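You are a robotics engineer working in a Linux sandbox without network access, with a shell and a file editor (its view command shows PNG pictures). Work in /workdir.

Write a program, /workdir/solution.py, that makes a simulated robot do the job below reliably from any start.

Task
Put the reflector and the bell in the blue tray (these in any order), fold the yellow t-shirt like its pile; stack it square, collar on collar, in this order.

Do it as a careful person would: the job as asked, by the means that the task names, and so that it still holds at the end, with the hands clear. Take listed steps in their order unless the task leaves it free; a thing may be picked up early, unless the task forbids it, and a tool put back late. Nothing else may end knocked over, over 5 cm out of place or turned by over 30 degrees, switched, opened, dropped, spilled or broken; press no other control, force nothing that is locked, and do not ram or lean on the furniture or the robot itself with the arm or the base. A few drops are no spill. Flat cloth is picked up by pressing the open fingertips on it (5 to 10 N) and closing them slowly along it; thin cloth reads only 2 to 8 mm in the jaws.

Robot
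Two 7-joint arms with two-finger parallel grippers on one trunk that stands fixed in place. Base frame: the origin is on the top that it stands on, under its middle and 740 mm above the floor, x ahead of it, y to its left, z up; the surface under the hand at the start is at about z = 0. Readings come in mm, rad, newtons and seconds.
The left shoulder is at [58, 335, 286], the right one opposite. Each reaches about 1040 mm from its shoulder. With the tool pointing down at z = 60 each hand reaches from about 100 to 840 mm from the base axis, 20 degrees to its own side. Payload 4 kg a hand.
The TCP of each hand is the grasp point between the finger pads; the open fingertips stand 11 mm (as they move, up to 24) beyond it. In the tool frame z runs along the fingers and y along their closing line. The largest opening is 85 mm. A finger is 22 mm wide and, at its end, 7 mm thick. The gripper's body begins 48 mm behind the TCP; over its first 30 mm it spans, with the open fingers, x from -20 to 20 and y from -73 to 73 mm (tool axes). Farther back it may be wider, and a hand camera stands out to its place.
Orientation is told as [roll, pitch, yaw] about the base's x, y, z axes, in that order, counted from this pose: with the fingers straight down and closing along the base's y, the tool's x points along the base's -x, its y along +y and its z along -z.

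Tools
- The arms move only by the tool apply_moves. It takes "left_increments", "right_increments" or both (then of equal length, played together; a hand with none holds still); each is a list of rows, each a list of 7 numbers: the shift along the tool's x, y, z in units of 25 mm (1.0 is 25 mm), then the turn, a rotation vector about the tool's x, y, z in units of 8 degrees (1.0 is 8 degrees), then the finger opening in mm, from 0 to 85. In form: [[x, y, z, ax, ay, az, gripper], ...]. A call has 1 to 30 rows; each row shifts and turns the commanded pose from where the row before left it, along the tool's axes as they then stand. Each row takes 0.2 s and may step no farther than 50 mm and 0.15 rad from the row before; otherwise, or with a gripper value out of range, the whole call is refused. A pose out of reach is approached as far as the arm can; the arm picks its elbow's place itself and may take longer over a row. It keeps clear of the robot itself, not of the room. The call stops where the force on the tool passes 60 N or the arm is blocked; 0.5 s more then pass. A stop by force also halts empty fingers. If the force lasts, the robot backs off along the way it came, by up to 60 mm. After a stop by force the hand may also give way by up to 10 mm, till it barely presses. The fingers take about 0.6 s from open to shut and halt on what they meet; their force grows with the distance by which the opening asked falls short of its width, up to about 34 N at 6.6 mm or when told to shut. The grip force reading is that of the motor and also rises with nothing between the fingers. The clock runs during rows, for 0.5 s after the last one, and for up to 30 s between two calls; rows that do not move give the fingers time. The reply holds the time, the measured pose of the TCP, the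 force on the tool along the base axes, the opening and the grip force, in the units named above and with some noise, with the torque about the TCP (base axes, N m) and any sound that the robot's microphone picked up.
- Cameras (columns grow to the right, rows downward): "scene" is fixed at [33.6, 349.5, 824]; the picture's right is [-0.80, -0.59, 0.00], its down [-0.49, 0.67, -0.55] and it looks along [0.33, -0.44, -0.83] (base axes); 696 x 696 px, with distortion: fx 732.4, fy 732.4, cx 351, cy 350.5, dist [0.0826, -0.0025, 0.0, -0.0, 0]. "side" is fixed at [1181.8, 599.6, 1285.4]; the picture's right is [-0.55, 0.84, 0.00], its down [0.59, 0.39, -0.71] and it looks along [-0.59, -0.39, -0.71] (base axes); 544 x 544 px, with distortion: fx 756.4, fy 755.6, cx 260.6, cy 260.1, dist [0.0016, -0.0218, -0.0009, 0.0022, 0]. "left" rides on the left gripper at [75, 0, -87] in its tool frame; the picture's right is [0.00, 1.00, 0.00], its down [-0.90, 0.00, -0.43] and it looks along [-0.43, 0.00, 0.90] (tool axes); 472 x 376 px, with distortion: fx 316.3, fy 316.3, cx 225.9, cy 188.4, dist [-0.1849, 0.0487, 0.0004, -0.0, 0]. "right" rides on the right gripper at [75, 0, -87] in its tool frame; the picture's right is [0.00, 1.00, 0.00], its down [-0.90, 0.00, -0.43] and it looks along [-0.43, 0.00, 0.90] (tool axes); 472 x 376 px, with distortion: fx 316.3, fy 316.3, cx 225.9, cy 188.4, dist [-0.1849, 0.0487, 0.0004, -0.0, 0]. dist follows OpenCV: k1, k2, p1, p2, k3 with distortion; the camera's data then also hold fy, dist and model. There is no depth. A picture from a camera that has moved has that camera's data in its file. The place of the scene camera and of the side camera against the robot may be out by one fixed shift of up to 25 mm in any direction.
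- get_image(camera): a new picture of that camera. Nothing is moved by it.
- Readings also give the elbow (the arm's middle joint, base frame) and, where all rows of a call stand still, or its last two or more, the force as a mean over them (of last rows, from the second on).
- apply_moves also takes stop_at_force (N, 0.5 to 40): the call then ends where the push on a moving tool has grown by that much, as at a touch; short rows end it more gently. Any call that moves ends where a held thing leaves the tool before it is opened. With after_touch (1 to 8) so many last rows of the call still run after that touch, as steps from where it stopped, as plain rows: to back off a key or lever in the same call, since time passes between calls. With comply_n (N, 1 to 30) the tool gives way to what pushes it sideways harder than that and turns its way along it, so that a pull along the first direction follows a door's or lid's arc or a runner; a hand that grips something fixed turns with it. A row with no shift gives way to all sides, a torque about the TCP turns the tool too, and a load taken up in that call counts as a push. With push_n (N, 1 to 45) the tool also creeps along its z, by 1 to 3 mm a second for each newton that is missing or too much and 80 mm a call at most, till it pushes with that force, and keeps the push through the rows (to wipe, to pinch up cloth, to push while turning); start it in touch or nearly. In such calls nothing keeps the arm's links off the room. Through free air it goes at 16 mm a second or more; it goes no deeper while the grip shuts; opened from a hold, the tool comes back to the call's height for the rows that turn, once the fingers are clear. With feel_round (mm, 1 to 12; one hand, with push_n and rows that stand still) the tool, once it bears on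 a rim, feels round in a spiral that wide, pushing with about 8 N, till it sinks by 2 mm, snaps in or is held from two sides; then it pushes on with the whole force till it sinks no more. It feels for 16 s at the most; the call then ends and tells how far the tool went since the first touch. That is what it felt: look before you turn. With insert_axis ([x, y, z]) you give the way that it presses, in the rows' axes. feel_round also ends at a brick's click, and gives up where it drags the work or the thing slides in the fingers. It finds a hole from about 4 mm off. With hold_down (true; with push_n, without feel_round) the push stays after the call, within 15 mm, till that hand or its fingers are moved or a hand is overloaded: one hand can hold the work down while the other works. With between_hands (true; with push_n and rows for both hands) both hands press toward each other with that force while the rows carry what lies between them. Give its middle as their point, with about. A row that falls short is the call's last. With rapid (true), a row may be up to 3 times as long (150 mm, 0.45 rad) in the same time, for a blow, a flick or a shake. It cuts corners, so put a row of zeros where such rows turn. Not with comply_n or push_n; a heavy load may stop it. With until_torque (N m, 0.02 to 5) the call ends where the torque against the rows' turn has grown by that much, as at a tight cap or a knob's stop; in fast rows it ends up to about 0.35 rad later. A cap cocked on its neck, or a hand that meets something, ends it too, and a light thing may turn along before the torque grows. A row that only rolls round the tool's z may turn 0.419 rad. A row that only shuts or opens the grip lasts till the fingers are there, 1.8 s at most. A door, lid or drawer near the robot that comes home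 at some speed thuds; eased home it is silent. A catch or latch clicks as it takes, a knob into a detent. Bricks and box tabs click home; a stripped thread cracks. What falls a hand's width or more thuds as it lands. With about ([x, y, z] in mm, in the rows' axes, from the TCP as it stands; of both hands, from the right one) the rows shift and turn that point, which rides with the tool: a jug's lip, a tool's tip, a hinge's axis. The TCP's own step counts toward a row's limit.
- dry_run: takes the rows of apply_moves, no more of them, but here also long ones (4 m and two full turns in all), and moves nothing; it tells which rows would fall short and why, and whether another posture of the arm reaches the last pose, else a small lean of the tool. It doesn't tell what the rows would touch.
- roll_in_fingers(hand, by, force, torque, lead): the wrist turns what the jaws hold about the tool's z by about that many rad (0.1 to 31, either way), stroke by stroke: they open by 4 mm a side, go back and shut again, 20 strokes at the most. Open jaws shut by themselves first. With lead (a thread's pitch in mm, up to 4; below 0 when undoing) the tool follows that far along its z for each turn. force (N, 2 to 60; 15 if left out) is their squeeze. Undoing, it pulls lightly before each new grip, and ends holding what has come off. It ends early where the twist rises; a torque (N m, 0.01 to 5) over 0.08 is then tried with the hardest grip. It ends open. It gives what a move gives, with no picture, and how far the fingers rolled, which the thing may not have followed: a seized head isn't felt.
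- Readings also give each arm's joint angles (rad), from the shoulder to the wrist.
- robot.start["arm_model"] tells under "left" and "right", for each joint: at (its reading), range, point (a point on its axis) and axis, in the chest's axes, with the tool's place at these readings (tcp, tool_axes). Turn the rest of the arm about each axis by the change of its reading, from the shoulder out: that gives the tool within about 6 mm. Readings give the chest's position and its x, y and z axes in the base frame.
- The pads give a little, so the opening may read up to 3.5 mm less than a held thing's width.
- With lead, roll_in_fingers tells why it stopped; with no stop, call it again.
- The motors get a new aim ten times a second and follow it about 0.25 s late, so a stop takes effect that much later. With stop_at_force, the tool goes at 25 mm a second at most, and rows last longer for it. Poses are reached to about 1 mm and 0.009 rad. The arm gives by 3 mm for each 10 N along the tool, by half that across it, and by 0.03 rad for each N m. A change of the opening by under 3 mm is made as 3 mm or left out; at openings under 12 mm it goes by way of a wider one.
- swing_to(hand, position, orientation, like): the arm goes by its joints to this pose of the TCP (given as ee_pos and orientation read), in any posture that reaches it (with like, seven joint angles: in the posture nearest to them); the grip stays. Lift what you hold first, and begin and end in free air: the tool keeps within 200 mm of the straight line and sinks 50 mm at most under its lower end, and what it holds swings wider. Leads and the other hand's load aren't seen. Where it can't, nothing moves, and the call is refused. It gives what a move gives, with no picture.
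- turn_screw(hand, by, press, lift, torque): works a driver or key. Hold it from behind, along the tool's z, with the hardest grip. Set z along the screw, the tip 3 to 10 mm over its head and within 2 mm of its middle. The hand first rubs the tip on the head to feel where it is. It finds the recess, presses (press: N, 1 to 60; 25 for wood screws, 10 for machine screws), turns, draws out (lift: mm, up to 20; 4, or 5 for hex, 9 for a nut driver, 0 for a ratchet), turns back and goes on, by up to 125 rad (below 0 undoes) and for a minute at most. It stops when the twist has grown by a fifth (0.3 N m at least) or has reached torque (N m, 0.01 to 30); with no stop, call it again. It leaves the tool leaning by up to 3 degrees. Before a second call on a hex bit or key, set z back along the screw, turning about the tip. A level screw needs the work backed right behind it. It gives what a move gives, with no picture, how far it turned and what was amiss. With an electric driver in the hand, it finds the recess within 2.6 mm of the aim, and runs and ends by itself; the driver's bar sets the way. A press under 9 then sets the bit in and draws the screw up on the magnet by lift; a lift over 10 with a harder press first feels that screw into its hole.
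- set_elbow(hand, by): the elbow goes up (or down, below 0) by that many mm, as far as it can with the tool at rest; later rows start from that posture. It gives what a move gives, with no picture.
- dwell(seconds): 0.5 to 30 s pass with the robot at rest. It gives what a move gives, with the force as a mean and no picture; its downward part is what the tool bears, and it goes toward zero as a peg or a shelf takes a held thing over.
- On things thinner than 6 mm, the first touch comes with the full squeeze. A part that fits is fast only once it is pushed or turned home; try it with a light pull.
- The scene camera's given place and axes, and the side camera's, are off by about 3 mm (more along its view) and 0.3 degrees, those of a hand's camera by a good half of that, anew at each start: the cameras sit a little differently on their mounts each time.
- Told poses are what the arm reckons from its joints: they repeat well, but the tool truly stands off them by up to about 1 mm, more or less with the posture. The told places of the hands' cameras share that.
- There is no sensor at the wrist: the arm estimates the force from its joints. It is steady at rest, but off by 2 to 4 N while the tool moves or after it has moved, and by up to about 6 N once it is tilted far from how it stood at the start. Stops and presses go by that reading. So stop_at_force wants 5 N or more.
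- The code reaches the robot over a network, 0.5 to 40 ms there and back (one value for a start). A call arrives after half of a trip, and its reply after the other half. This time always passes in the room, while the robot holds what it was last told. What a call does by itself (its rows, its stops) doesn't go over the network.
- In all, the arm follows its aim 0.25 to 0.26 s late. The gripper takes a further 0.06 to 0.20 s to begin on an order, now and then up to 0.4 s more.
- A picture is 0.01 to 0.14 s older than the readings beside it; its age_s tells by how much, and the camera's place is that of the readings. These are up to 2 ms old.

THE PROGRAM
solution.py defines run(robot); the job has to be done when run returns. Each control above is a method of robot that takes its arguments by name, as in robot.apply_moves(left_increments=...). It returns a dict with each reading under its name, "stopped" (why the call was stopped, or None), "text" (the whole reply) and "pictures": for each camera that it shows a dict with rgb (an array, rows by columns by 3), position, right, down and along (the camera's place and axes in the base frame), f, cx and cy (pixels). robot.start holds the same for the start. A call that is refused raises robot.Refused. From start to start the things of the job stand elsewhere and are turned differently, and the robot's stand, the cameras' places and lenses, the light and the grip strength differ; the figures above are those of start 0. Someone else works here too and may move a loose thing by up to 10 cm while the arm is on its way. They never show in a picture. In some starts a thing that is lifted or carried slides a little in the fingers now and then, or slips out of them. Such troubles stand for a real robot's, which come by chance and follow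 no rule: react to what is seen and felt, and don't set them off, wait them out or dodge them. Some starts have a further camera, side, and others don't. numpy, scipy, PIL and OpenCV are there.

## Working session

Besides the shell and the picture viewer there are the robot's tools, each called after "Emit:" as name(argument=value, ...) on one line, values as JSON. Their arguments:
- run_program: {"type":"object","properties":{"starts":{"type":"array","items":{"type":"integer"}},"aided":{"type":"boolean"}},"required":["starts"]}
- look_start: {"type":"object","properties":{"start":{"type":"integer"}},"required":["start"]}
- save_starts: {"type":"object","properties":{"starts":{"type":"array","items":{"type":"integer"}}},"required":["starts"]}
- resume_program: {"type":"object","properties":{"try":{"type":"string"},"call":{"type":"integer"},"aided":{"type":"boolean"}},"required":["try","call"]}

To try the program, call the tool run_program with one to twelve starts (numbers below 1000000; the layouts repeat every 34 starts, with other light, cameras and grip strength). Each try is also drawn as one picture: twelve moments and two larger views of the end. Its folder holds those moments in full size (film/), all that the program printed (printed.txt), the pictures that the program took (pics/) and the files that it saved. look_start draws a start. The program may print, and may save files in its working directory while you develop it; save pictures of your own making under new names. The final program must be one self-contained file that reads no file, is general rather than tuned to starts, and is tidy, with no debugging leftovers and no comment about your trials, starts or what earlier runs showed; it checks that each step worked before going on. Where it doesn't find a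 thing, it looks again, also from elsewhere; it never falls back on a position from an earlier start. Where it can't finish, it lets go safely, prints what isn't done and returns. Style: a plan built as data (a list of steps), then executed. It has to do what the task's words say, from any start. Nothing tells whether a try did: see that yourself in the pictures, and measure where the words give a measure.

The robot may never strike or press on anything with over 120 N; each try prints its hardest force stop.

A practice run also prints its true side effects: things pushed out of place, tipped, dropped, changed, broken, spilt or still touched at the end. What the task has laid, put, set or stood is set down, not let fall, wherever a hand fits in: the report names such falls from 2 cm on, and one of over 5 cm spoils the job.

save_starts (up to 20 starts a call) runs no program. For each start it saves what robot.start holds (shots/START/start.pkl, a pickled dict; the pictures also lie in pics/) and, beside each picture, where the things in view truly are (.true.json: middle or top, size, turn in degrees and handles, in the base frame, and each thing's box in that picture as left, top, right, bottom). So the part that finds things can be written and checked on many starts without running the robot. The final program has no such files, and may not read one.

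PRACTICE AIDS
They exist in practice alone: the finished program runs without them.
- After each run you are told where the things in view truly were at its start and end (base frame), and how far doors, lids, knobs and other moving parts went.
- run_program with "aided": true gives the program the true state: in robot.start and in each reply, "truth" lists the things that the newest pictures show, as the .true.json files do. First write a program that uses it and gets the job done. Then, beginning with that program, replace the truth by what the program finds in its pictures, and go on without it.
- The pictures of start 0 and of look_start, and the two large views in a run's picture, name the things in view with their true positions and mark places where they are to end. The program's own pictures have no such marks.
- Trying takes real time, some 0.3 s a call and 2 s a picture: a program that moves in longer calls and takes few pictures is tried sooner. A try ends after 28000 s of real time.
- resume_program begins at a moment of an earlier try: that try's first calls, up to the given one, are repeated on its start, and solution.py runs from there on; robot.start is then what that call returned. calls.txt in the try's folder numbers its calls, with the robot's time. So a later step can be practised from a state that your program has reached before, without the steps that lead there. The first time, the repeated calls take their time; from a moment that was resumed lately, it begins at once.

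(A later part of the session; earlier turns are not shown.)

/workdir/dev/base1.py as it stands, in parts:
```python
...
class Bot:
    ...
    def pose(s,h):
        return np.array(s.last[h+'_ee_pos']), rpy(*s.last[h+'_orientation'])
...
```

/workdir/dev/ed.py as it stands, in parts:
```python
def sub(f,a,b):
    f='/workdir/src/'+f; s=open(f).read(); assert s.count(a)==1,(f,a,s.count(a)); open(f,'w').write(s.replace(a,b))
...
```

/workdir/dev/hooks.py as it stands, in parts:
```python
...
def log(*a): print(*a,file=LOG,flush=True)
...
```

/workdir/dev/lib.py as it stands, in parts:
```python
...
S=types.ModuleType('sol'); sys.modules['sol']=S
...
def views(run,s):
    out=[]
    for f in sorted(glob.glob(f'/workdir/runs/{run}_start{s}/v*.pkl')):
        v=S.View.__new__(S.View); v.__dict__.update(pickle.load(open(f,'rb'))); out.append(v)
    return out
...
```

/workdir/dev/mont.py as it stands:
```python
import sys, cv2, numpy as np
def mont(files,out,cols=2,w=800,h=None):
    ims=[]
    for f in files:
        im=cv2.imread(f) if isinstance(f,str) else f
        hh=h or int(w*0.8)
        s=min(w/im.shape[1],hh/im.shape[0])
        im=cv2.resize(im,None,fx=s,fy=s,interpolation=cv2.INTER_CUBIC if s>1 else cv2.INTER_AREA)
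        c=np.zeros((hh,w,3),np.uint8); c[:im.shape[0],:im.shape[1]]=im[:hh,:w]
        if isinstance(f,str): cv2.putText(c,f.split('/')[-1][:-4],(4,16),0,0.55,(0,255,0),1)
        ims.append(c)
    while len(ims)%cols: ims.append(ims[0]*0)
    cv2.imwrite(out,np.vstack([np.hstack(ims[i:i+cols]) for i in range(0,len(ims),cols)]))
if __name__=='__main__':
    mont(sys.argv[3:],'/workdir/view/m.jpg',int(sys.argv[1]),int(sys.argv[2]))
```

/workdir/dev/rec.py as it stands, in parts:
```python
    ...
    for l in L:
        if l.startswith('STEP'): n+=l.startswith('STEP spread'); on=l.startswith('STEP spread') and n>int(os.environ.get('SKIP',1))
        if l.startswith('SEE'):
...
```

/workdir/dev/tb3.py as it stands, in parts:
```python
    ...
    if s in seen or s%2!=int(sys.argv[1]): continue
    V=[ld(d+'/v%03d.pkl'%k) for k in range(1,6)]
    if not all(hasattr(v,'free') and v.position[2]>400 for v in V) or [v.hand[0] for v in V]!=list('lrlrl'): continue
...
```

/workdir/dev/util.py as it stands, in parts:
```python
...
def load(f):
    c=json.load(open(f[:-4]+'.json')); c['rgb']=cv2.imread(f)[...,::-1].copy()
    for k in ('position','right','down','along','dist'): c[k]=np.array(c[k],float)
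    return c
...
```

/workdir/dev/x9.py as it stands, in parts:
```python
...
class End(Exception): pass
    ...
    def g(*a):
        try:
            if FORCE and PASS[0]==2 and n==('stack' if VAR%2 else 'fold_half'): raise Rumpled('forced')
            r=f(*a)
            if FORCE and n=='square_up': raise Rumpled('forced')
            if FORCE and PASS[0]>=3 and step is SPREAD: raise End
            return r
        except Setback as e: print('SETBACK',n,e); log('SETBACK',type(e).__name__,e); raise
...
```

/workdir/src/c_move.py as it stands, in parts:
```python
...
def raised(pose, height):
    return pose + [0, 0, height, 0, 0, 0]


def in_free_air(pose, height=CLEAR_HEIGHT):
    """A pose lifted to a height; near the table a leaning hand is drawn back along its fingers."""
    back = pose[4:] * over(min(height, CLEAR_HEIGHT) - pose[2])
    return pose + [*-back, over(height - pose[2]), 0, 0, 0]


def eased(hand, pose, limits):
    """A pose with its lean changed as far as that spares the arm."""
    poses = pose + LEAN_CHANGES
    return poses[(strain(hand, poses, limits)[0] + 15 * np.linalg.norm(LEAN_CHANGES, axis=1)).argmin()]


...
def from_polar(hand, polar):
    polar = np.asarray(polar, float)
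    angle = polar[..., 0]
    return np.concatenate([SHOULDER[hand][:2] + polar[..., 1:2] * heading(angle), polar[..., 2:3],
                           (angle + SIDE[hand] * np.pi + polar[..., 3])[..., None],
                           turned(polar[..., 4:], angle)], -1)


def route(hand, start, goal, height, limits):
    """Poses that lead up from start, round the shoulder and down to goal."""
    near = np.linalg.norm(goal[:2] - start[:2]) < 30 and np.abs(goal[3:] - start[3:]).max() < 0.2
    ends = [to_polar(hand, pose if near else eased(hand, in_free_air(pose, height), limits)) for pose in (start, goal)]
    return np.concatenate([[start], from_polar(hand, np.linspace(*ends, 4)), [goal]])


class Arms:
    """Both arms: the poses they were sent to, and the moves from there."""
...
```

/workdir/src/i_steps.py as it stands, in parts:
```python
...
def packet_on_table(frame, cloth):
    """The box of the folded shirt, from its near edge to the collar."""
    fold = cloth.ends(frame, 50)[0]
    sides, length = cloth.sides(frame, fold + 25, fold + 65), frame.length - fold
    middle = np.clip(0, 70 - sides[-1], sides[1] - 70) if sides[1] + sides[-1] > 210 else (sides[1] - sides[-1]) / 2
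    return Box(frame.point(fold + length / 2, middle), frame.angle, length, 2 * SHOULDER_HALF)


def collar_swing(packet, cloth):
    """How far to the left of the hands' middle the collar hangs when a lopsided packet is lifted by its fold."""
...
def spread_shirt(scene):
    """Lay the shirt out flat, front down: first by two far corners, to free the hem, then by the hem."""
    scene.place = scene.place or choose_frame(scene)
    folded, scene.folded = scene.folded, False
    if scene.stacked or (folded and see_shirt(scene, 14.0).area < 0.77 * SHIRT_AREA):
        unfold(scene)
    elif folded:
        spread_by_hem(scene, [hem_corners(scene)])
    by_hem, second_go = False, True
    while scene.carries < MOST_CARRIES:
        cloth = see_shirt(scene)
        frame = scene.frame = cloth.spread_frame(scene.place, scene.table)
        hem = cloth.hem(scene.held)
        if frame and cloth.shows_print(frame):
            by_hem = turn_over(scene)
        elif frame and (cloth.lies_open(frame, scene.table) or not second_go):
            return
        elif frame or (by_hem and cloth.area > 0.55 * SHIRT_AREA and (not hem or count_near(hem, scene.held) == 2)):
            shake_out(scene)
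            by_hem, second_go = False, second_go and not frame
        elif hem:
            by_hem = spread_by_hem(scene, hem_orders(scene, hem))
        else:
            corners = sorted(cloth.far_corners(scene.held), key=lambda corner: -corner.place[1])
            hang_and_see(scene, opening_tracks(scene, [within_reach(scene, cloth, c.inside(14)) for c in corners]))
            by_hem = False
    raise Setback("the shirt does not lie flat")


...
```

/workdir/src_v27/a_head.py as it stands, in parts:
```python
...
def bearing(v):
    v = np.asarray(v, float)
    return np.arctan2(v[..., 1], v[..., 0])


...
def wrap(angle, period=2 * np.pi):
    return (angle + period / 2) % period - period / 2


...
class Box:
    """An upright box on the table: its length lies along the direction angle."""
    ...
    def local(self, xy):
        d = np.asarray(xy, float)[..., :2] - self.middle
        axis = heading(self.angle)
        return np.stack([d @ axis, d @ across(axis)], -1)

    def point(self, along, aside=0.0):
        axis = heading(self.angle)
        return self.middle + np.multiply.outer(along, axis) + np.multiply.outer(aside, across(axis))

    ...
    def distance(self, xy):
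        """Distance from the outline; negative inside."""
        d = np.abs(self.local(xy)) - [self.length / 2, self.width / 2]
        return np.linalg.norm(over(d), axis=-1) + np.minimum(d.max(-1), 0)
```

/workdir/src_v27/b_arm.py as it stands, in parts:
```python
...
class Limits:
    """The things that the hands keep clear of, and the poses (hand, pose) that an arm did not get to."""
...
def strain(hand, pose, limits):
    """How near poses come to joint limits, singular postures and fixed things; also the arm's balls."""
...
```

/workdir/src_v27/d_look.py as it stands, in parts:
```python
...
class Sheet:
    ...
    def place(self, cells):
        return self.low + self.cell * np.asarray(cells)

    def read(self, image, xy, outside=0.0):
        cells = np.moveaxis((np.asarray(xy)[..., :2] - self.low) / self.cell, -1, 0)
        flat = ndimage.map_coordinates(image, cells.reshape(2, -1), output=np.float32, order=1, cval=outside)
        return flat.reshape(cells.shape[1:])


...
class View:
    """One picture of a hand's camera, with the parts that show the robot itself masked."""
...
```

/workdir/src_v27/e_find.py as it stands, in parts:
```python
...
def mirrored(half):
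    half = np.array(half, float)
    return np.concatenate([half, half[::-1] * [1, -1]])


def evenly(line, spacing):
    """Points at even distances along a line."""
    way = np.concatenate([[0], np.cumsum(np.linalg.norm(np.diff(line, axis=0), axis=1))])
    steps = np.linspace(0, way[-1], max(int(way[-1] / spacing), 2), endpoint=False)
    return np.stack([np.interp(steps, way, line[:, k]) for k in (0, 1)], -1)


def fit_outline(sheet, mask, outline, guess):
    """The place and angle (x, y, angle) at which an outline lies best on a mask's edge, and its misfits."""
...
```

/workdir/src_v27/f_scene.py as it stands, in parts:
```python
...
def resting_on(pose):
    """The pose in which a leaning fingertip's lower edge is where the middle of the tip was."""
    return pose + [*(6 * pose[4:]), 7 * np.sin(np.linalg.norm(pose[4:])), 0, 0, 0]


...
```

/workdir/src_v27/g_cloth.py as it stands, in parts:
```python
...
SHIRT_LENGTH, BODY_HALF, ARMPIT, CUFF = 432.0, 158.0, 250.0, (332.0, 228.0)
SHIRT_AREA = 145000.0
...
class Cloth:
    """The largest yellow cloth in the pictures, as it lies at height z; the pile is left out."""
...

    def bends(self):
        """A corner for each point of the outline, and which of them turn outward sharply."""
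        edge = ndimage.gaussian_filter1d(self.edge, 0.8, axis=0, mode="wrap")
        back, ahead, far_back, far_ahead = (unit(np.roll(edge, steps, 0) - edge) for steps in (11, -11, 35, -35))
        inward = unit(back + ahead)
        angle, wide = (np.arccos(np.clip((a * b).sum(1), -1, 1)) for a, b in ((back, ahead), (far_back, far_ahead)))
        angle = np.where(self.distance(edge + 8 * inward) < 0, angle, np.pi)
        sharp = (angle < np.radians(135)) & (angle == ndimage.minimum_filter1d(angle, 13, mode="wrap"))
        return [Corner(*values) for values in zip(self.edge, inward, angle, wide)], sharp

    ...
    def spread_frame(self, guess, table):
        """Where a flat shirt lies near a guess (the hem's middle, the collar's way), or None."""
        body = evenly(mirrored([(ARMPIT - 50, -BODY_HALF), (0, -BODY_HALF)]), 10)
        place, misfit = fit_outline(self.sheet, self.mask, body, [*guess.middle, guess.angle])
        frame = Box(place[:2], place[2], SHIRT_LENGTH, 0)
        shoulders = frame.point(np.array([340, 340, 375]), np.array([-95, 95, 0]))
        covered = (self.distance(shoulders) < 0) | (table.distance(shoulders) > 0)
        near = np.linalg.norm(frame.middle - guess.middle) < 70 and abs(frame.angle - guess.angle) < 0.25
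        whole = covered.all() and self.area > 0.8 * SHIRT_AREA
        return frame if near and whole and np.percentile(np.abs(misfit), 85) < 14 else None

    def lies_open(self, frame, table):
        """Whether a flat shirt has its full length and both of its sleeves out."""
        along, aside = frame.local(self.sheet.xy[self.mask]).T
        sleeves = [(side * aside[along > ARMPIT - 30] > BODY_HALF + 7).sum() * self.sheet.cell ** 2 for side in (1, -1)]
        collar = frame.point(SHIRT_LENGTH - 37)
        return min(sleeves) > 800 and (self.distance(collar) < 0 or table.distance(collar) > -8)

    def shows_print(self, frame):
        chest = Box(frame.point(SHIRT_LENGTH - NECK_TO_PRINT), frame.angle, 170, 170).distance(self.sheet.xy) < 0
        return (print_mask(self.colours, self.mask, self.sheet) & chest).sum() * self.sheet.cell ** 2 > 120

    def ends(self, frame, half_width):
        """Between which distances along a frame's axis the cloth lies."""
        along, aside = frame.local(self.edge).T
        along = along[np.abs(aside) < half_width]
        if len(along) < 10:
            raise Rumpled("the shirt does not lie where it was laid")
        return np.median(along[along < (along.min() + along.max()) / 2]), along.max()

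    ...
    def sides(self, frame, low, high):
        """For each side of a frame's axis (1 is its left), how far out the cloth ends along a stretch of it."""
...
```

```bash
cd /workdir/dev; cat > t706.py <<'E'
from lib import *
st=pickle.load(open('/workdir/runs/028_start706/state180.pkl','rb'))
V=views('028',706); table=S.Box(**st['table']); place=S.Box(**st['place']); pile=S.Box(**st['things']['pile'])
print(table, place, pile, st['things']['tray'], st['fixed'])
for k in (18,20,34):
    c=S.Cloth([V[k]],place.point(215),5.,pile)
    body = S.evenly(S.mirrored([(S.ARMPIT - 50, -S.BODY_HALF), (0, -S.BODY_HALF)]), 10)
    p,m=S.fit_outline(c.sheet,c.mask,body,[*place.middle,place.angle]); fr=S.Box(p[:2],p[2],432,0)
    sh=fr.point(np.array([340,340,375]),np.array([-95,95,0]))
    print(k,p.round(2),np.percentile(abs(m),85).round(1),c.distance(sh).round(),table.distance(sh).round(),c.area,c.spread_frame(place,table) is not None,c.lies_open(fr,table),c.shows_print(fr))
    along, aside = fr.local(c.sheet.xy[c.mask]).T
    print('   sleeves',[(side * aside[along > S.ARMPIT - 30] > S.BODY_HALF + 7).sum() * 4 for side in (1, -1)], 'far',along.max(), c.ends(fr,70), 'collar', c.distance(fr.point(395)), table.distance(fr.point(395)))
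lim=S.Limits([S.Box(**b) for b in st['fixed']]+[S.Box(**st['things'][n]) for n in ('tray','pile')])
class R: start=None
A=S.Arms.__new__(S.Arms); A.limits=lim
A.pose={h:S.from_polar(h,[0,400,330,0,0,0]) for h in S.HANDS}
P={'left':np.r_[90,250,1,np.radians([91,-1,30])],'right':np.r_[95,-36,1,np.radians([-134,-26,-27])]}
for h in S.HANDS:
    p=S.resting_on(P[h]); ab=S.in_free_air(S.raised(p,20),p[2]+70); g=S.eased(h,ab,lim)
    print(h,S.strain(h,p,lim)[0],S.strain(h,ab,lim)[0],S.strain(h,g,lim)[0],g.round(2))
    for H in (150,300):
        r=S.route(h,A.pose[h],g,H,lim); fine=np.concatenate([r[:1]]+[np.linspace(a,b,4)[1:] for a,b in zip(r,r[1:])])
        print(H,S.strain(h,fine,lim)[0].round()); print(r.round(1))
E
OMP_NUM_THREADS=1 python3 t706.py
```

```text
Box(middle=array([103.49993896, 249.99987793]), angle=np.float64(1.5707963267948966), length=1511.999755859375, width=706.9998779296875, height=0.0) Box(middle=array([102., 112.]), angle=np.float64(0.0), length=432.0, width=0, height=0.0) Box(middle=array([117.9729642, 539.3732366]), angle=np.float64(3.576138174645529), length=229.0, width=189.0, height=42.0) {'middle': array([ 163.75001526, -135.75001526]), 'angle': np.float64(3.141592653589793), 'length': 170.0, 'width': 130.0, 'height': 35.0} [{'middle': array([-750.        ,  249.99987793]), 'angle': np.float64(1.5707963267948966), 'length': 4000.0, 'width': 1000.0, 'height': 2000.0}]
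18 [8.1570e+01 1.1846e+02 5.0000e-02] 3.0 [-34. -51.   2.] [-31. -40.  -1.] 134488.0 False True False
   sleeves [np.int64(4916), np.int64(6900)] far 391.6896791719724 (np.float64(-0.5276652203144756), np.float64(391.0526132661591)) collar 21.603943 19.150057980374868
20 [7.5400e+01 1.1662e+02 1.0000e-02] 3.8 [-46. -53.  -8.] [-41. -42.  -7.] 134324.0 True True False
   sleeves [np.int64(6124), np.int64(2640)] far 396.04892292657047 (np.float64(0.023605110285682802), np.float64(395.8029438470718)) collar 12.386024 13.386146905440398
34 [8.1380e+01 1.1338e+02 2.0000e-02] 2.8 [-35. -47.   0.] [-34. -38.  -1.] 131420.0 False True False
   sleeves [np.int64(6708), np.int64(2492)] far 387.48047214450094 (np.float64(1.1961272451626144), np.float64(387.1211102753318)) collar 20.292713 19.292834777506812
left 35.3799211878123 0.0 0.0 [ 9.0770e+01  2.2696e+02  7.4500e+01  1.5900e+00 -2.0000e-02  5.2000e-01]
150 [0. 0. 0. 0. 1. 1. 0. 2. 1. 0. 0. 0. 2. 0. 0. 0.]
[[ 4.600e+02  3.300e+02  3.300e+02  3.100e+00  0.000e+00  0.000e+00]
 [ 4.600e+02  3.300e+02  3.300e+02  3.100e+00  0.000e+00  0.000e+00]
 [ 3.440e+02  1.929e+02  2.700e+02  2.600e+00 -1.000e-01  1.000e-01]
 [ 2.035e+02  1.493e+02  2.100e+02  2.100e+00 -2.000e-01  3.000e-01]
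 [ 9.210e+01  1.874e+02  1.500e+02  1.600e+00 -0.000e+00  5.000e-01]
 [ 9.080e+01  2.270e+02  7.450e+01  1.600e+00 -0.000e+00  5.000e-01]]
300 [0. 0. 0. 0. 0. 0. 0. 1. 1. 0. 0. 0. 1. 5. 2. 0.]
[[ 4.600e+02  3.300e+02  3.300e+02  3.100e+00  0.000e+00  0.000e+00]
 [ 4.600e+02  3.300e+02  3.300e+02  3.100e+00  0.000e+00  0.000e+00]
 [ 3.440e+02  1.929e+02  3.200e+02  2.600e+00 -2.000e-01  1.000e-01]
 [ 2.035e+02  1.493e+02  3.100e+02  2.100e+00 -2.000e-01  4.000e-01]
 [ 9.210e+01  1.874e+02  3.000e+02  1.600e+00 -0.000e+00  7.000e-01]
 [ 9.080e+01  2.270e+02  7.450e+01  1.600e+00 -0.000e+00  5.000e-01]]
right 13.088339805603027 0.0 0.0 [114.97 -15.27  75.26  -2.34  -0.45  -0.47]
150 [0. 0. 0. 0. 0. 0. 0. 0. 0. 0. 0. 0. 0. 0. 0. 0.]
[[ 4.600e+02 -3.300e+02  3.300e+02 -3.100e+00  0.000e+00  0.000e+00]
 [ 4.600e+02 -3.300e+02  3.300e+02 -3.100e+00  0.000e+00  0.000e+00]
 [ 4.100e+02 -1.649e+02  2.700e+02 -2.900e+00 -2.000e-01  0.000e+00]
 [ 2.979e+02 -4.140e+01  2.100e+02 -2.600e+00 -4.000e-01 -2.000e-01]
 [ 1.489e+02  2.000e+01  1.500e+02 -2.300e+00 -5.000e-01 -5.000e-01]
 [ 1.150e+02 -1.530e+01  7.530e+01 -2.300e+00 -5.000e-01 -5.000e-01]]
300 [0. 0. 0. 0. 0. 0. 0. 0. 0. 0. 0. 0. 0. 0. 0. 0.]
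[[ 4.600e+02 -3.300e+02  3.300e+02 -3.100e+00  0.000e+00  0.000e+00]
 [ 4.600e+02 -3.300e+02  3.300e+02 -3.100e+00  0.000e+00  0.000e+00]
 [ 4.100e+02 -1.649e+02  3.200e+02 -2.900e+00 -2.000e-01  1.000e-01]
 [ 2.979e+02 -4.140e+01  3.100e+02 -2.600e+00 -4.000e-01 -0.000e+00]
 [ 1.489e+02  2.000e+01  3.000e+02 -2.300e+00 -5.000e-01 -3.000e-01]
 [ 1.150e+02 -1.530e+01  7.530e+01 -2.300e+00 -5.000e-01 -5.000e-01]]
```

```bash
cd /workdir/dev; cat > t_tuck.py <<'E'
from lib import *
import re
for f in sorted(glob.glob('/workdir/runs/02[5678]_*/log.txt')):
    d=f[:-8]; sts=sorted(glob.glob(d+'/state*.pkl'))
    if not sts: continue
    st=pickle.load(open(sts[-1],'rb')); pl=S.Box(**st['place']); tb=S.Box(**st['table'])
    L=open(f).read().split('\n'); out=[]; ins=[]
    for i,l in enumerate(L):
        if l.startswith("STEP fold the shirt's left") and L[i+1].startswith('SEE'):
            m=re.search(r'array\(\[\s*([-\d.e]+)\s*,\s*([-\d.e]+)\s*\]\), angle=np.float64\(([-\d.e]+)',L[i+1])
            if m: out.append((*pl.local(np.array([float(m[1]),float(m[2])])).round().tolist(), round(np.degrees(float(m[3])-pl.angle)), int(L[i+1].split()[3])//1000))
        if l.startswith('STEP stack'): first=True
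        if l.startswith('INSPECT') and first: ins.append([int(float(x)) for x in re.findall(r'-?\d+\.\d+',l.split('{')[0])]); first=False
    s=int(d.split('start')[1]); print(d[14:],'L%2d'%(s%34),'x %3d over %4d'%(pl.middle[0],tb.distance(pl.point(432))),out,ins)
E
OMP_NUM_THREADS=1 python3 t_tuck.py
```

```text
025_start646 L 0 x 198 over  -71 [(-18.0, -38.0, 5, 130)] []
025_start647 L 1 x 198 over   22 [(-4.0, 5.0, 1, 142), (3.0, -20.0, 2, 129)] [[-6, -6, -6, 4, -6, 16, -3, 11], [-11, 7, -5, 15, -6, 15, -4, 14]]
025_start649 L 3 x 126 over   53 [(-4.0, 17.0, 0, 127)] [[-9, -38, 2, -15, -4, 10, -3, 17]]
025_start652 L 6 x 138 over   65 [(-17.0, -4.0, 1, 136)] [[-1, -27, 3, -10, -5, 11, 3, 14]]
025_start656 L10 x 198 over   14 [(-10.0, 9.0, 3, 130)] [[-20, 8, -17, 5, -8, 14, 1, 9]]
025_start658 L12 x 138 over   65 [(-24.0, -10.0, 6, 139)] [[-8, 11, -8, 15, -10, 8, 2, 5]]
025_start660 L14 x 186 over   16 [(-7.0, 10.0, -3, 141)] [[11, 48, 13, 22, 12, 10, 14, 8]]
025_start662 L16 x 198 over   14 [(-12.0, 10.0, 1, 141), (-1.0, 2.0, 1, 129)] [[-3, 2, 0, 6, -4, 16, 6, 10], [-39, 5, -31, -4, -4, 20, 10, 10]]
025_start665 L19 x 162 over   36 [(-14.0, 1.0, 1, 143), (-9.0, 2.0, 2, 139)] []
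025_start667 L21 x 114 over   40 [(-14.0, 2.0, 3, 144), (-14.0, 8.0, 2, 130)] [[-3, -10, 0, 2, 0, 23, 7, 17], [8, -22, 9, 2, 6, 14, -1, 19]]
025_start668 L22 x 126 over   56 [(-11.0, 3.0, 1, 129), (-9.0, 5.0, 6, 133)] [[26, 44, 29, 34, 14, 7, 33, 2], [-16, 21, -11, 11, -5, 9, 11, 2]]
025_start671 L25 x 198 over   14 [(-22.0, 11.0, 1, 147)] [[-2, -16, 2, -6, -2, 16, 10, 18]]
026_start680 L 0 x 162 over   40 [(-16.0, 6.0, 0, 142)] [[5, -9, 10, -1, 5, 11, 0, 17]]
026_start681 L 1 x 198 over   19 [(-22.0, 5.0, 0, 148)] [[20, -40, 17, -12, 11, 4, -3, 15]]
026_start682 L 2 x  90 over   63 [(-11.0, 6.0, 2, 129), (4.0, 6.0, 2, 123)] [[12, 26, 15, 13, 27, 14, 11, 16], [-26, 28, -19, 8, -11, 22, 9, 17]]
026_start683 L 3 x 138 over   62 [(-12.0, 3.0, -2, 127)] [[7, 12, 16, 4, 9, 2, 6, 6]]
026_start684 L 4 x 114 over   36 [(-15.0, 10.0, 2, 143)] [[11, -9, 8, 0, 9, 12, 1, 17]]
026_start685 L 5 x 150 over   27 [(-20.0, 1.0, 1, 147)] [[2, 4, 7, -1, 6, 15, -4, 5]]
026_start686 L 6 x 198 over -220 [] []
026_start687 L 7 x 210 over   39 [(-4.0, 6.0, 5, 134)] [[16, 9, 17, 14, 15, 6, 12, 6]]
026_start688 L 8 x 138 over  -11 [(-17.0, 0.0, 3, 150)] [[3, -10, 5, -13, 2, 7, 10, 17]]
026_start689 L 9 x 150 over   15 [(-14.0, 5.0, 1, 143)] [[6, 14, 3, 10, 5, 12, 14, 9]]
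026_start690 L10 x 198 over   11 [(-13.0, 9.0, -1, 141), (-13.0, 4.0, 0, 129)] [[13, -4, 16, -2, 17, 21, -1, 18], [-5, 7, -5, 12, -1, 7, 3, 15]]
026_start691 L11 x 162 over -175 [(-12.0, 9.0, -1, 139)] [[7, 14, 9, 6, 5, 11, 6, 3]]
027_start692 L12 x 138 over   65 [(-6.0, 12.0, 0, 132)] [[8, 1, 11, 3, 6, 5, 10, -1]]
027_start693 L13 x 114 over   36 [(-10.0, 6.0, -4, 145)] [[-13, -8, -4, 0, -11, 25, 12, 20]]
027_start694 L14 x 198 over   14 [(-18.0, -7.0, 2, 142)] [[13, 5, 5, 1, 5, 12, 11, 12]]
027_start695 L15 x 114 over   33 [(-15.0, 3.0, 1, 144)] [[-3, 0, -2, 6, -3, 16, 1, 15]]
027_start696 L16 x 198 over   14 [(-4.0, 6.0, 0, 146)] [[0, -1, 2, 2, -4, 3, -2, 8]]
027_start697 L17 x 150 over   19 [(-18.0, 5.0, -1, 143), (-20.0, 1.0, 0, 139)] [[32, -26, 37, -6, 23, 5, -5, 21], [12, -12, 12, 0, 11, 6, -3, 16]]
027_start698 L18 x 150 over   19 [(-20.0, 6.0, 2, 147)] [[7, 29, 9, 11, 17, 8, 13, 6]]
027_start699 L19 x 150 over   28 [(-4.0, 1.0, -2, 140)] [[5, 54, 14, 17, 15, 20, 16, 12]]
027_start700 L20 x  90 over   72 [(-1.0, 13.0, -1, 127), (4.0, 4.0, 11, 123), (-2.0, 7.0, -2, 124)] [[-2, -28, -1, -13, 5, 25, 1, 31]]
027_start701 L21 x 114 over   36 [(-8.0, 3.0, 0, 138)] [[11, -25, 13, -5, 4, 15, -1, 21]]
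027_start702 L22 x 126 over   57 [(-27.0, 9.0, -2, 145)] [[2, 14, 1, 6, 3, 12, 16, 4]]
027_start703 L23 x 198 over   22 [(-26.0, 10.0, -1, 144)] [[3, -7, 4, -1, 2, 15, -4, 11]]
028_start704 L24 x 102 over   29 [(-1.0, -0.0, -1, 148)] [[-1, 14, 5, 6, 0, 10, 17, 16]]
028_start705 L25 x 198 over   14 [(-14.0, -13.0, 4, 145)] [[9, 0, 9, 4, -3, 4, 0, 6]]
028_start706 L26 x 102 over   77 [(-26.0, 5.0, 0, 134)] [[-2, 26, 4, 7, -11, 30, 20, 16]]
028_start707 L27 x 150 over   15 [(-5.0, 1.0, 1, 144)] [[-2, -7, -1, -4, -1, 21, 8, 15]]
028_start708 L28 x 126 over   53 [(-14.0, -2.0, 3, 141)] [[14, 11, 22, 9, 17, 5, 4, 1]]
028_start709 L29 x 150 over   16 [(-21.0, 3.0, 2, 144)] [[20, 22, 18, 17, 8, 4, 2, 8]]
028_start710 L30 x 150 over   15 [(-11.0, 4.0, 2, 147)] [[-8, 3, -6, 3, -7, 18, 5, 3]]
028_start711 L31 x 150 over   15 [(-18.0, 5.0, 1, 140)] [[1, 26, 6, 6, 12, 14, 13, 13]]
028_start712 L32 x  90 over   -6 [(-11.0, -2.0, 1, 144)] [[6, 24, 5, 7, 8, 3, 7, 3]]
028_start713 L33 x  90 over    4 [(-5.0, -1.0, 1, 137)] [[16, 1, 13, 4, 16, 10, 5, 14]]
028_start720 L 6 x 138 over   63 [(-6.0, 3.0, 1, 138)] [[0, -2, 1, 0, -4, 5, 8, 8]]
028_start734 L20 x 102 over   80 [(-8.0, 17.0, -1, 127)] [[18, -10, 25, 5, 17, 7, 14, 15]]
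```

```bash
cd /workdir/dev; cat > e_tmp.py <<'E'
from ed import *
sub('g_cloth.py','''        shoulders = frame.point(np.array([340, 340, 375]), np.array([-95, 95, 0]))
        covered = (self.distance(shoulders) < 0) | (table.distance(shoulders) > 0)
        near = np.linalg.norm(frame.middle - guess.middle) < 70 and abs(frame.angle - guess.angle) < 0.25
        whole = covered.all() and self.area > 0.8 * SHIRT_AREA
''','''        shoulders = frame.point(np.array([340, 340, 375]), np.array([-95, 95, 0]))
        near = np.linalg.norm(frame.middle - guess.middle) < 70 and abs(frame.angle - guess.angle) < 0.25
        whole = self.covers(shoulders, table) and self.area > 0.8 * SHIRT_AREA
''')
sub('g_cloth.py','''        collar = frame.point(SHIRT_LENGTH - 37)
        return min(sleeves) > 800 and (self.distance(collar) < 0 or table.distance(collar) > -8)
''','''        return min(sleeves) > 800 and self.covers(frame.point(SHIRT_LENGTH - 37), table)
''')
sub('g_cloth.py','''    def bends(self):''','''    def covers(self, xy, table):
        """Whether the cloth reaches to all the places, or over the table's edge toward them."""
        return np.all((self.distance(xy) < 0) | (table.distance(xy) > -8))

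    def bends(self):''')
sub('i_steps.py','''    by_hem, second_go = False, True
''','''    by_hem, second_go = scene.carries > 0 and not folded, True
''')
E
python3 e_tmp.py; OMP_NUM_THREADS=1 python3 t706.py | head -7 | cut -c1-200
cat > t_sw.py <<'E'
from lib import *
import re,ast
rows=[]
for f in sorted(glob.glob('/workdir/runs/02[345678]_*/log.txt')):
    d=f[:-8]; run=d.split('/')[-1][:3]; s=int(d.split('start')[1]); L=open(f).read().split('\n'); V=None
    P=open(d+'/printed.txt').read() if glob.glob(d+'/printed.txt') else ''
    for i,l in enumerate(L):
        if not l.startswith('STEP stack'): continue
        j=i+1; seen=None; car=None; ins=None; n=0
        while j<len(L) and not L[j].startswith('STEP spread'):
            if L[j].startswith('SEE') and not car: seen=L[j]
            if L[j].startswith('CARRY '): car=L[j]; n+=1
            if L[j].startswith('INSPECT'): ins=L[j]; break
            j+=1
        if not ins or n!=1: continue
        try:
            k=int(seen.split()[1])-1; v=S.View.__new__(S.View); v.__dict__.update(pickle.load(open(d+'/v%03d.pkl'%(k+1),'rb')))
            st=pickle.load(open(d+'/state%03d.pkl'%int(car.split()[1]),'rb')); fr=S.Box(**st['frame']); pile=S.Box(**st['things']['pile']); tb=S.Box(**st['table'])
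            if fr.length<100: fr.length=433
            c=S.Cloth([v],fr.point(320),14.,pile); pk=S.packet_on_table(fr,c)
            along,aside=pk.local(c.edge).T
            le,ri=(along[np.abs(aside-side*62)<8].min(initial=0) for side in (1,-1)); far=c.ends(pk,75)[1]; sh=c.sides(pk,far-45,far-25); lo=c.sides(pk,-pk.length/2+25,-pk.length/2+65); mid=c.sides(pk,-20,20)
            q=ast.literal_eval(car.split(None,3)[3]); r=[float(x) for x in re.findall(r'-?\d+\.\d+',ins.split('{')[0])]
            if len(r)!=8: continue
            a,b=np.array(q['left']),np.array(q['right'])
            end=(a[6:8]+b[6:8])/2; lat=pile.local(end)[1]; ang=S.wrap(S.bearing(a[6:8]-b[6:8])-pile.angle+np.pi/2,np.pi)
            rows.append(dict(run=run,s=s,skew=le-ri,sho=(sh[1]-sh[-1])/2,mid=(mid[1]-mid[-1])/2,off=fr.local(pk.middle)[1],wsh=sh[1]+sh[-1],wlo=lo[1]+lo[-1],swing=S.collar_swing(pk,c),lat=lat,ang=np.degrees(ang),length=pk.length,far=far-pk.length/2,over=tb.distance(fr.point(432)),
               dturn=np.degrees(S.wrap(pile.angle-np.pi-pk.angle)),dy=pk.local(pile.middle)[1],dx=pk.local(pile.middle)[0],cost=float(car.split()[2]),a=a,b=b,pang=pk.angle,res=r))
        except Exception as e: print(d,repr(e))
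pickle.dump(rows,open('sw.pkl','wb')); print(len(rows))
E
OMP_NUM_THREADS=1 python3 t_sw.py; cat > t_sw2.py <<'E'
import pickle,numpy as np
R=pickle.load(open('sw.pkl','rb'))
keys='skew sho mid off wsh wlo swing lat ang length far over dturn dy dx cost'.split()
for r in R: print(r['run'],r['s'],*['%s %4.0f'%(k,r[k]) for k in 'skew sho mid off swing lat ang length far dturn dy cost'.split()],[int(x) for x in r['res']])
Y=np.array([r['res'] for r in R])
for n,y in (('neck lat',Y[:,1]),('neck along',Y[:,0]),('lat jut',(Y[:,6]-Y[:,7])/2),('fold jut',Y[:,5])):
    print(n,'sd %.1f'%y.std(),{k:round(np.corrcoef([r[k] for r in R],y)[0,1],2) for k in keys})
E
python3 t_sw2.py
```

```text
Box(middle=array([103.49993896, 249.99987793]), angle=np.float64(1.5707963267948966), length=1511.999755859375, width=706.9998779296875, height=0.0) Box(middle=array([102., 112.]), angle=np.float64(0.
18 [8.1570e+01 1.1846e+02 5.0000e-02] 3.0 [-34. -51.   2.] [-31. -40.  -1.] 134488.0 True True False
   sleeves [np.int64(4916), np.int64(6900)] far 391.6896791719724 (np.float64(-0.5276652203144756), np.float64(391.0526132661591)) collar 21.603943 19.150057980374868
20 [7.5400e+01 1.1662e+02 1.0000e-02] 3.8 [-46. -53.  -8.] [-41. -42.  -7.] 134324.0 True True False
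   sleeves [np.int64(6124), np.int64(2640)] far 396.04892292657047 (np.float64(0.023605110285682802), np.float64(395.8029438470718)) collar 12.386024 13.386146905440398
34 [8.1380e+01 1.1338e+02 2.0000e-02] 2.8 [-35. -47.   0.] [-34. -38.  -1.] 131420.0 True True False
   sleeves [np.int64(6708), np.int64(2492)] far 387.48047214450094 (np.float64(1.1961272451626144), np.float64(387.1211102753318)) collar 20.292713 19.292834777506812
74
023 546 skew   10 sho    8 mid    5 off    3 swing   13 lat   -0 ang   -0 length  231 far  -26 dturn   -1 dy  469 cost   34 [-8, -22, -4, 0, 6, 2, 15, 30]
023 548 skew  -11 sho   -7 mid   -3 off    2 swing  -18 lat   -0 ang    0 length  226 far  -19 dturn   12 dy  426 cost   21 [-7, 35, -7, 17, 12, 8, 11, 13]
023 555 skew   18 sho    4 mid   -0 off    3 swing   16 lat   -0 ang   -0 length  234 far  -17 dturn   39 dy  301 cost    3 [-9, 1, -7, -1, 0, 15, 9, 3]
023 559 skew   -4 sho  -19 mid   -9 off    6 swing  -25 lat   -0 ang    0 length  217 far  -13 dturn  -14 dy  426 cost   14 [-21, 13, -16, 2, -4, 9, 4, 19]
023 585 skew    2 sho    3 mid    3 off   -2 swing    3 lat    0 ang    0 length  238 far  -16 dturn  -22 dy  289 cost    8 [9, 11, 9, 5, 26, 14, 13, 5]
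023 587 skew   11 sho  -10 mid   -5 off    6 swing   -4 lat   -0 ang    0 length  245 far   -3 dturn   28 dy  380 cost   14 [8, -1, 11, -2, 20, 10, 7, 11]
023 591 skew    2 sho  -10 mid   -5 off    6 swing  -10 lat   -0 ang    0 length  214 far  -13 dturn   -8 dy  289 cost   14 [-31, 13, -20, 3, -14, 12, 9, 15]
023 602 skew   13 sho    1 mid    1 off    1 swing    9 lat    0 ang   -0 length  225 far   -6 dturn  -14 dy  364 cost   14 [-5, -6, -6, -6, 4, 8, 2, 16]
023 604 skew    5 sho   -7 mid   -6 off   12 swing   -6 lat    0 ang    0 length  212 far  -50 dturn   27 dy  392 cost   26 [-34, 2, -26, -2, -14, 12, 8, 11]
023 607 skew  -17 sho  -15 mid   -5 off    3 swing  -26 lat    0 ang   -0 length  221 far   -7 dturn    8 dy  295 cost    9 [-18, 57, -12, 17, 1, 14, 21, 10]
024 614 skew  -10 sho   -2 mid   -0 off   -1 swing  -12 lat    0 ang   -0 length  232 far  -28 dturn   -4 dy  463 cost   23 [6, 41, 10, 13, 11, 6, 15, 14]
024 616 skew    5 sho  -16 mid   -7 off    5 swing  -14 lat    0 ang    0 length  227 far   -5 dturn   13 dy  447 cost   24 [-2, 33, 2, 17, 2, 5, 3, 17]
024 617 skew   -4 sho   -7 mid   -0 off    5 swing  -13 lat    0 ang    0 length  224 far  -16 dturn   29 dy  428 cost   10 [-3, 25, 3, 11, 9, 18, 21, 5]
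024 620 skew    3 sho   -1 mid   -2 off    6 swing   -1 lat    0 ang   -0 length  229 far   -3 dturn  -20 dy  364 cost   13 [17, 24, 26, 6, 19, 9, 14, 14]
024 625 skew    2 sho   -8 mid   -6 off    3 swing   -9 lat    0 ang    0 length  229 far  -15 dturn   -7 dy  296 cost   19 [-12, 14, -9, 5, -6, 23, 17, 14]
024 627 skew    2 sho   -6 mid   -4 off    1 swing   -7 lat   -0 ang   -0 length  231 far  -10 dturn  -13 dy  448 cost   15 [4, 22, 3, 9, 7, 12, 9, 12]
024 629 skew    2 sho  -13 mid   -5 off    8 swing  -14 lat   -0 ang   -0 length  215 far   -1 dturn  -14 dy  296 cost    8 [-2, 44, 3, 20, 0, 8, 27, 5]
024 632 skew   -1 sho    0 mid   -2 off    1 swing   -3 lat   -0 ang    0 length  227 far  -45 dturn  -17 dy  451 cost   22 [12, -26, 6, -17, 8, 8, 1, 14]
024 636 skew   -3 sho  -17 mid   -5 off    1 swing  -22 lat    0 ang    0 length  229 far    3 dturn  -14 dy  359 cost   16 [9, 25, 10, 5, 12, 9, 19, 14]
024 638 skew    5 sho  -13 mid   -9 off    9 swing  -11 lat   -0 ang    0 length  229 far  -42 dturn   24 dy  401 cost   38 [-9, 9, -3, 3, -17, 21, 14, 13]
024 644 skew   -9 sho  -11 mid   -3 off    4 swing  -20 lat    0 ang   -0 length  234 far    1 dturn   16 dy  287 cost    8 [15, 26, 19, 9, 22, 5, 15, 4]
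024 645 skew   -7 sho   -9 mid   -6 off    6 swing  -17 lat   -0 ang   -0 length  231 far   -0 dturn   29 dy  342 cost   16 [-2, 19, 5, 7, 8, 13, 20, 16]
025 647 skew   -5 sho   -4 mid   -1 off    4 swing  -10 lat   -1 ang   -5 length  215 far    8 dturn  -14 dy  360 cost    6 [-6, -6, -6, 4, -6, 16, -3, 11]
025 647 skew   -9 sho    3 mid    2 off   -7 swing   -7 lat   -0 ang   -4 length  205 far   11 dturn  -13 dy  384 cost    5 [-11, 7, -5, 15, -6, 15, -4, 14]
025 649 skew   -0 sho   -2 mid   -1 off    1 swing   -5 lat   -0 ang   -3 length  227 far  -14 dturn  -11 dy  344 cost    8 [-9, -38, 2, -15, -4, 10, -3, 17]
025 652 skew   -1 sho   -0 mid   -1 off    1 swing   -3 lat   -0 ang   -3 length  221 far  -24 dturn   17 dy  390 cost    3 [-1, -27, 3, -10, -5, 11, 3, 14]
025 656 skew  -10 sho    1 mid   -1 off   -2 swing   -9 lat   -0 ang   -4 length  233 far  -18 dturn  -16 dy  277 cost    9 [-20, 8, -17, 5, -8, 14, 1, 9]
025 658 skew    1 sho  -10 mid   -1 off    6 swing  -12 lat   -0 ang   -4 length  218 far  -20 dturn   15 dy  397 cost    3 [-8, 11, -8, 15, -10, 8, 2, 5]
025 660 skew    2 sho   -8 mid   -4 off   13 swing   -9 lat    0 ang   -4 length  220 far   -0 dturn   23 dy  359 cost    8 [11, 48, 13, 22, 12, 10, 14, 8]
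025 662 skew   -6 sho    0 mid   -2 off   -2 swing   -7 lat   -0 ang   -4 length  222 far    2 dturn   20 dy  349 cost    9 [-3, 2, 0, 6, -4, 16, 6, 10]
025 662 skew  -11 sho   -1 mid   -1 off   -2 swing  -12 lat   -0 ang   -7 length  209 far  -18 dturn   20 dy  357 cost    9 [-39, 5, -31, -4, -4, 20, 10, 10]
025 667 skew   -2 sho   -8 mid   -5 off    5 swing  -12 lat   -0 ang   -4 length  240 far  -14 dturn    7 dy  418 cost   23 [-3, -10, 0, 2, 0, 23, 7, 17]
025 667 skew   -3 sho   -6 mid   -2 off    0 swing  -10 lat    0 ang   -4 length  233 far   -4 dturn   10 dy  407 cost   30 [8, -22, 9, 2, 6, 14, -1, 19]
025 668 skew    8 sho   -6 mid   -6 off    6 swing   -1 lat   -0 ang   -1 length  222 far  -28 dturn   -3 dy  337 cost   11 [26, 44, 29, 34, 14, 7, 33, 2]
025 668 skew   -4 sho   -7 mid   -3 off    4 swing  -13 lat   -0 ang   -5 length  222 far  -24 dturn   -7 dy  325 cost   11 [-16, 21, -11, 11, -5, 9, 11, 2]
025 671 skew   -6 sho   -3 mid    0 off   -1 swing  -10 lat   -0 ang   -5 length  218 far    4 dturn   25 dy  324 cost    6 [-2, -16, 2, -6, -2, 16, 10, 18]
026 680 skew   -0 sho   -5 mid   -1 off    1 swing   -8 lat    0 ang   -2 length  230 far  -12 dturn  -23 dy  376 cost   14 [5, -9, 10, -1, 5, 11, 0, 17]
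026 681 skew    1 sho   -5 mid    0 off   -2 swing   -7 lat    0 ang   -2 length  229 far    1 dturn  -11 dy  357 cost    8 [20, -40, 17, -12, 11, 4, -3, 15]
026 682 skew   -6 sho   -3 mid   -1 off    2 swing  -10 lat   -0 ang   -3 length  234 far  -35 dturn    3 dy  458 cost   32 [12, 26, 15, 13, 27, 14, 11, 16]
026 682 skew    0 sho  -12 mid   -8 off    8 swing  -14 lat   -0 ang   -3 length  231 far  -53 dturn    5 dy  447 cost   30 [-26, 28, -19, 8, -11, 22, 9, 17]
026 683 skew    2 sho    0 mid    1 off    0 swing   -1 lat    0 ang    0 length  219 far  -25 dturn   -7 dy  384 cost    6 [7, 12, 16, 4, 9, 2, 6, 6]
026 684 skew    5 sho  -13 mid   -7 off    5 swing  -12 lat   -0 ang   -2 length  233 far  -16 dturn   13 dy  414 cost   20 [11, -9, 8, 0, 9, 12, 1, 17]
026 685 skew   -7 sho   -1 mid   -0 off    1 swing   -9 lat   -0 ang   -2 length  235 far   -5 dturn   29 dy  428 cost   13 [2, 4, 7, -1, 6, 15, -4, 5]
026 687 skew   -9 sho   -3 mid    1 off    5 swing  -12 lat   -0 ang   -3 length  228 far   -8 dturn  -35 dy  283 cost   10 [16, 9, 17, 14, 15, 6, 12, 6]
026 688 skew   -0 sho    1 mid    1 off   10 swing   -2 lat   -0 ang   -0 length  224 far    1 dturn  -49 dy  402 cost   14 [3, -10, 5, -13, 2, 7, 10, 17]
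026 689 skew    3 sho  -13 mid   -9 off    9 swing  -13 lat   -0 ang   -4 length  229 far   -1 dturn   32 dy  362 cost   12 [6, 14, 3, 10, 5, 12, 14, 9]
026 690 skew  -16 sho   -1 mid    2 off   -4 swing  -16 lat   -0 ang   -5 length  226 far   10 dturn  -10 dy  343 cost   10 [13, -4, 16, -2, 17, 21, -1, 18]
026 690 skew  -12 sho   -8 mid    5 off   -6 swing  -20 lat   -1 ang   -6 length  213 far  -18 dturn  -14 dy  347 cost   10 [-5, 7, -5, 12, -1, 7, 3, 15]
026 691 skew    5 sho   -4 mid   -5 off    0 swing   -2 lat    0 ang   -1 length  230 far   -4 dturn   40 dy  297 cost    3 [7, 14, 9, 6, 5, 11, 6, 3]
027 692 skew   -0 sho    5 mid    2 off    1 swing    2 lat    0 ang    1 length  215 far  -25 dturn   21 dy  406 cost    3 [8, 1, 11, 3, 6, 5, 10, -1]
027 693 skew   -0 sho   -4 mid   -2 off    1 swing   -7 lat    1 ang   -2 length  230 far  -10 dturn   -3 dy  278 cost   17 [-13, -8, -4, 0, -11, 25, 12, 20]
027 694 skew  -10 sho    1 mid    2 off   -6 swing  -10 lat   -0 ang   -3 length  214 far   -1 dturn   29 dy  352 cost    7 [13, 5, 5, 1, 5, 12, 11, 12]
027 695 skew    0 sho   -8 mid   -5 off    2 swing  -10 lat   -1 ang   -2 length  232 far  -18 dturn  -21 dy  452 cost   16 [-3, 0, -2, 6, -3, 16, 1, 15]
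027 696 skew   -5 sho   -2 mid   -2 off    2 swing   -8 lat   -0 ang   -3 length  207 far    2 dturn   21 dy  357 cost    8 [0, -1, 2, 2, -4, 3, -2, 8]
027 697 skew   -4 sho   -2 mid    1 off   -1 swing   -8 lat   -0 ang   -2 length  238 far    4 dturn  -15 dy  300 cost   10 [32, -26, 37, -6, 23, 5, -5, 21]
027 697 skew   -1 sho  -12 mid   -4 off    1 swing  -15 lat   -0 ang   -5 length  229 far   -4 dturn  -16 dy  297 cost   10 [12, -12, 12, 0, 11, 6, -3, 16]
027 698 skew    3 sho   -7 mid   -5 off    2 swing   -7 lat   -0 ang   -2 length  227 far    0 dturn   11 dy  306 cost    9 [7, 29, 9, 11, 17, 8, 13, 6]
027 699 skew    3 sho   -3 mid   -2 off    5 swing   -3 lat   -0 ang   -1 length  226 far   -9 dturn   32 dy  500 cost   16 [5, 54, 14, 17, 15, 20, 16, 12]
027 700 skew   16 sho   -4 mid   -2 off    2 swing    6 lat    0 ang    1 length  238 far  -36 dturn  -14 dy  451 cost   33 [-2, -28, -1, -13, 5, 25, 1, 31]
027 701 skew   -2 sho   -8 mid   -5 off    4 swing  -12 lat   -0 ang   -4 length  230 far  -15 dturn   11 dy  401 cost   25 [11, -25, 13, -5, 4, 15, -1, 21]
027 702 skew    8 sho  -11 mid   -7 off   10 swing   -8 lat   -0 ang   -2 length  223 far  -18 dturn    1 dy  334 cost   12 [2, 14, 1, 6, 3, 12, 16, 4]
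027 703 skew  -13 sho    0 mid    4 off   -6 swing  -13 lat   -0 ang   -4 length  206 far    3 dturn   42 dy  359 cost    7 [3, -7, 4, -1, 2, 15, -4, 11]
028 704 skew   -4 sho    6 mid    4 off   -2 swing    0 lat    3 ang    0 length  228 far   -7 dturn  -12 dy  370 cost   15 [-1, 14, 5, 6, 0, 10, 17, 16]
028 705 skew  -16 sho    5 mid    6 off   -8 swing  -10 lat    3 ang   -3 length  216 far    2 dturn   24 dy  357 cost    7 [9, 0, 9, 4, -3, 4, 0, 6]
028 706 skew   23 sho  -22 mid  -16 off   15 swing   -6 lat    3 ang   -2 length  229 far  -39 dturn   24 dy  403 cost   38 [-2, 26, 4, 7, -11, 30, 20, 16]
028 707 skew   -1 sho   -4 mid   -1 off   -1 swing   -7 lat    3 ang   -2 length  230 far    2 dturn   17 dy  370 cost   10 [-2, -7, -1, -4, -1, 21, 8, 15]
028 708 skew    2 sho    3 mid    2 off   -1 swing    2 lat    3 ang    1 length  219 far  -12 dturn    8 dy  363 cost    3 [14, 11, 22, 9, 17, 5, 4, 1]
028 709 skew   -0 sho  -16 mid  -10 off   10 swing  -19 lat    2 ang   -5 length  218 far    4 dturn    8 dy  288 cost    8 [20, 22, 18, 17, 8, 4, 2, 8]
028 710 skew    1 sho   -8 mid   -4 off    3 swing  -10 lat    3 ang   -3 length  225 far   -3 dturn   20 dy  399 cost   10 [-8, 3, -6, 3, -7, 18, 5, 3]
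028 711 skew   -2 sho   -8 mid   -6 off    7 swing  -12 lat    3 ang   -3 length  231 far   -1 dturn   35 dy  317 cost   11 [1, 26, 6, 6, 12, 14, 13, 13]
028 712 skew   -4 sho  -10 mid   -5 off    5 swing  -16 lat    3 ang   -5 length  222 far    1 dturn   18 dy  286 cost    7 [6, 24, 5, 7, 8, 3, 7, 3]
028 713 skew   -5 sho   -5 mid   -4 off    5 swing  -12 lat    2 ang   -3 length  232 far    1 dturn   28 dy  344 cost   13 [16, 1, 13, 4, 16, 10, 5, 14]
028 720 skew   -5 sho    3 mid   -3 off   -0 swing   -4 lat    3 ang   -1 length  218 far  -19 dturn   16 dy  391 cost    2 [0, -2, 1, 0, -4, 5, 8, 8]
028 734 skew    1 sho   -9 mid   -5 off   10 swing  -11 lat    2 ang   -4 length  225 far  -51 dturn  -16 dy  433 cost   17 [18, -10, 25, 5, 17, 7, 14, 15]
neck lat sd 20.8 {'skew': np.float64(-0.07), 'sho': np.float64(-0.36), 'mid': np.float64(-0.33), 'off': np.float64(0.32), 'wsh': np.float64(-0.19), 'wlo': np.float64(-0.03), 'swing': np.float64(-0.33), 'lat': np.float64(0.07), 'ang': np.float64(0.18), 'length': np.float64(-0.11), 'far': np.float64(0.01), 'over': np.float64(-0.04), 'dturn': np.float64(0.18), 'dy': np.float64(-0.06), 'dx': np.float64(-0.11), 'cost': np.float64(-0.02)}
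neck along sd 13.1 {'skew': np.float64(0.02), 'sho': np.float64(0.09), 'mid': np.float64(0.12), 'off': np.float64(-0.08), 'wsh': np.float64(-0.21), 'wlo': np.float64(-0.33), 'swing': np.float64(0.07), 'lat': np.float64(0.13), 'ang': np.float64(0.01), 'length': np.float64(0.3), 'far': np.float64(0.28), 'over': np.float64(-0.07), 'dturn': np.float64(-0.08), 'dy': np.float64(-0.04), 'dx': np.float64(0.15), 'cost': np.float64(-0.15)}
lat jut sd 5.5 {'skew': np.float64(0.08), 'sho': np.float64(-0.14), 'mid': np.float64(-0.2), 'off': np.float64(0.32), 'wsh': np.float64(0.03), 'wlo': np.float64(0.14), 'swing': np.float64(-0.04), 'lat': np.float64(0.16), 'ang': np.float64(0.25), 'length': np.float64(-0.12), 'far': np.float64(-0.09), 'over': np.float64(-0.05), 'dturn': np.float64(0.23), 'dy': np.float64(-0.26), 'dx': np.float64(0.06), 'cost': np.float64(-0.23)}
fold jut sd 6.1 {'skew': np.float64(0.16), 'sho': np.float64(-0.17), 'mid': np.float64(-0.27), 'off': np.float64(0.08), 'wsh': np.float64(0.27), 'wlo': np.float64(-0.1), 'swing': np.float64(-0.02), 'lat': np.float64(-0.03), 'ang': np.float64(-0.09), 'length': np.float64(0.22), 'far': np.float64(-0.17), 'over': np.float64(0.03), 'dturn': np.float64(0.19), 'dy': np.float64(0.13), 'dx': np.float64(-0.32), 'cost': np.float64(0.38)}
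```

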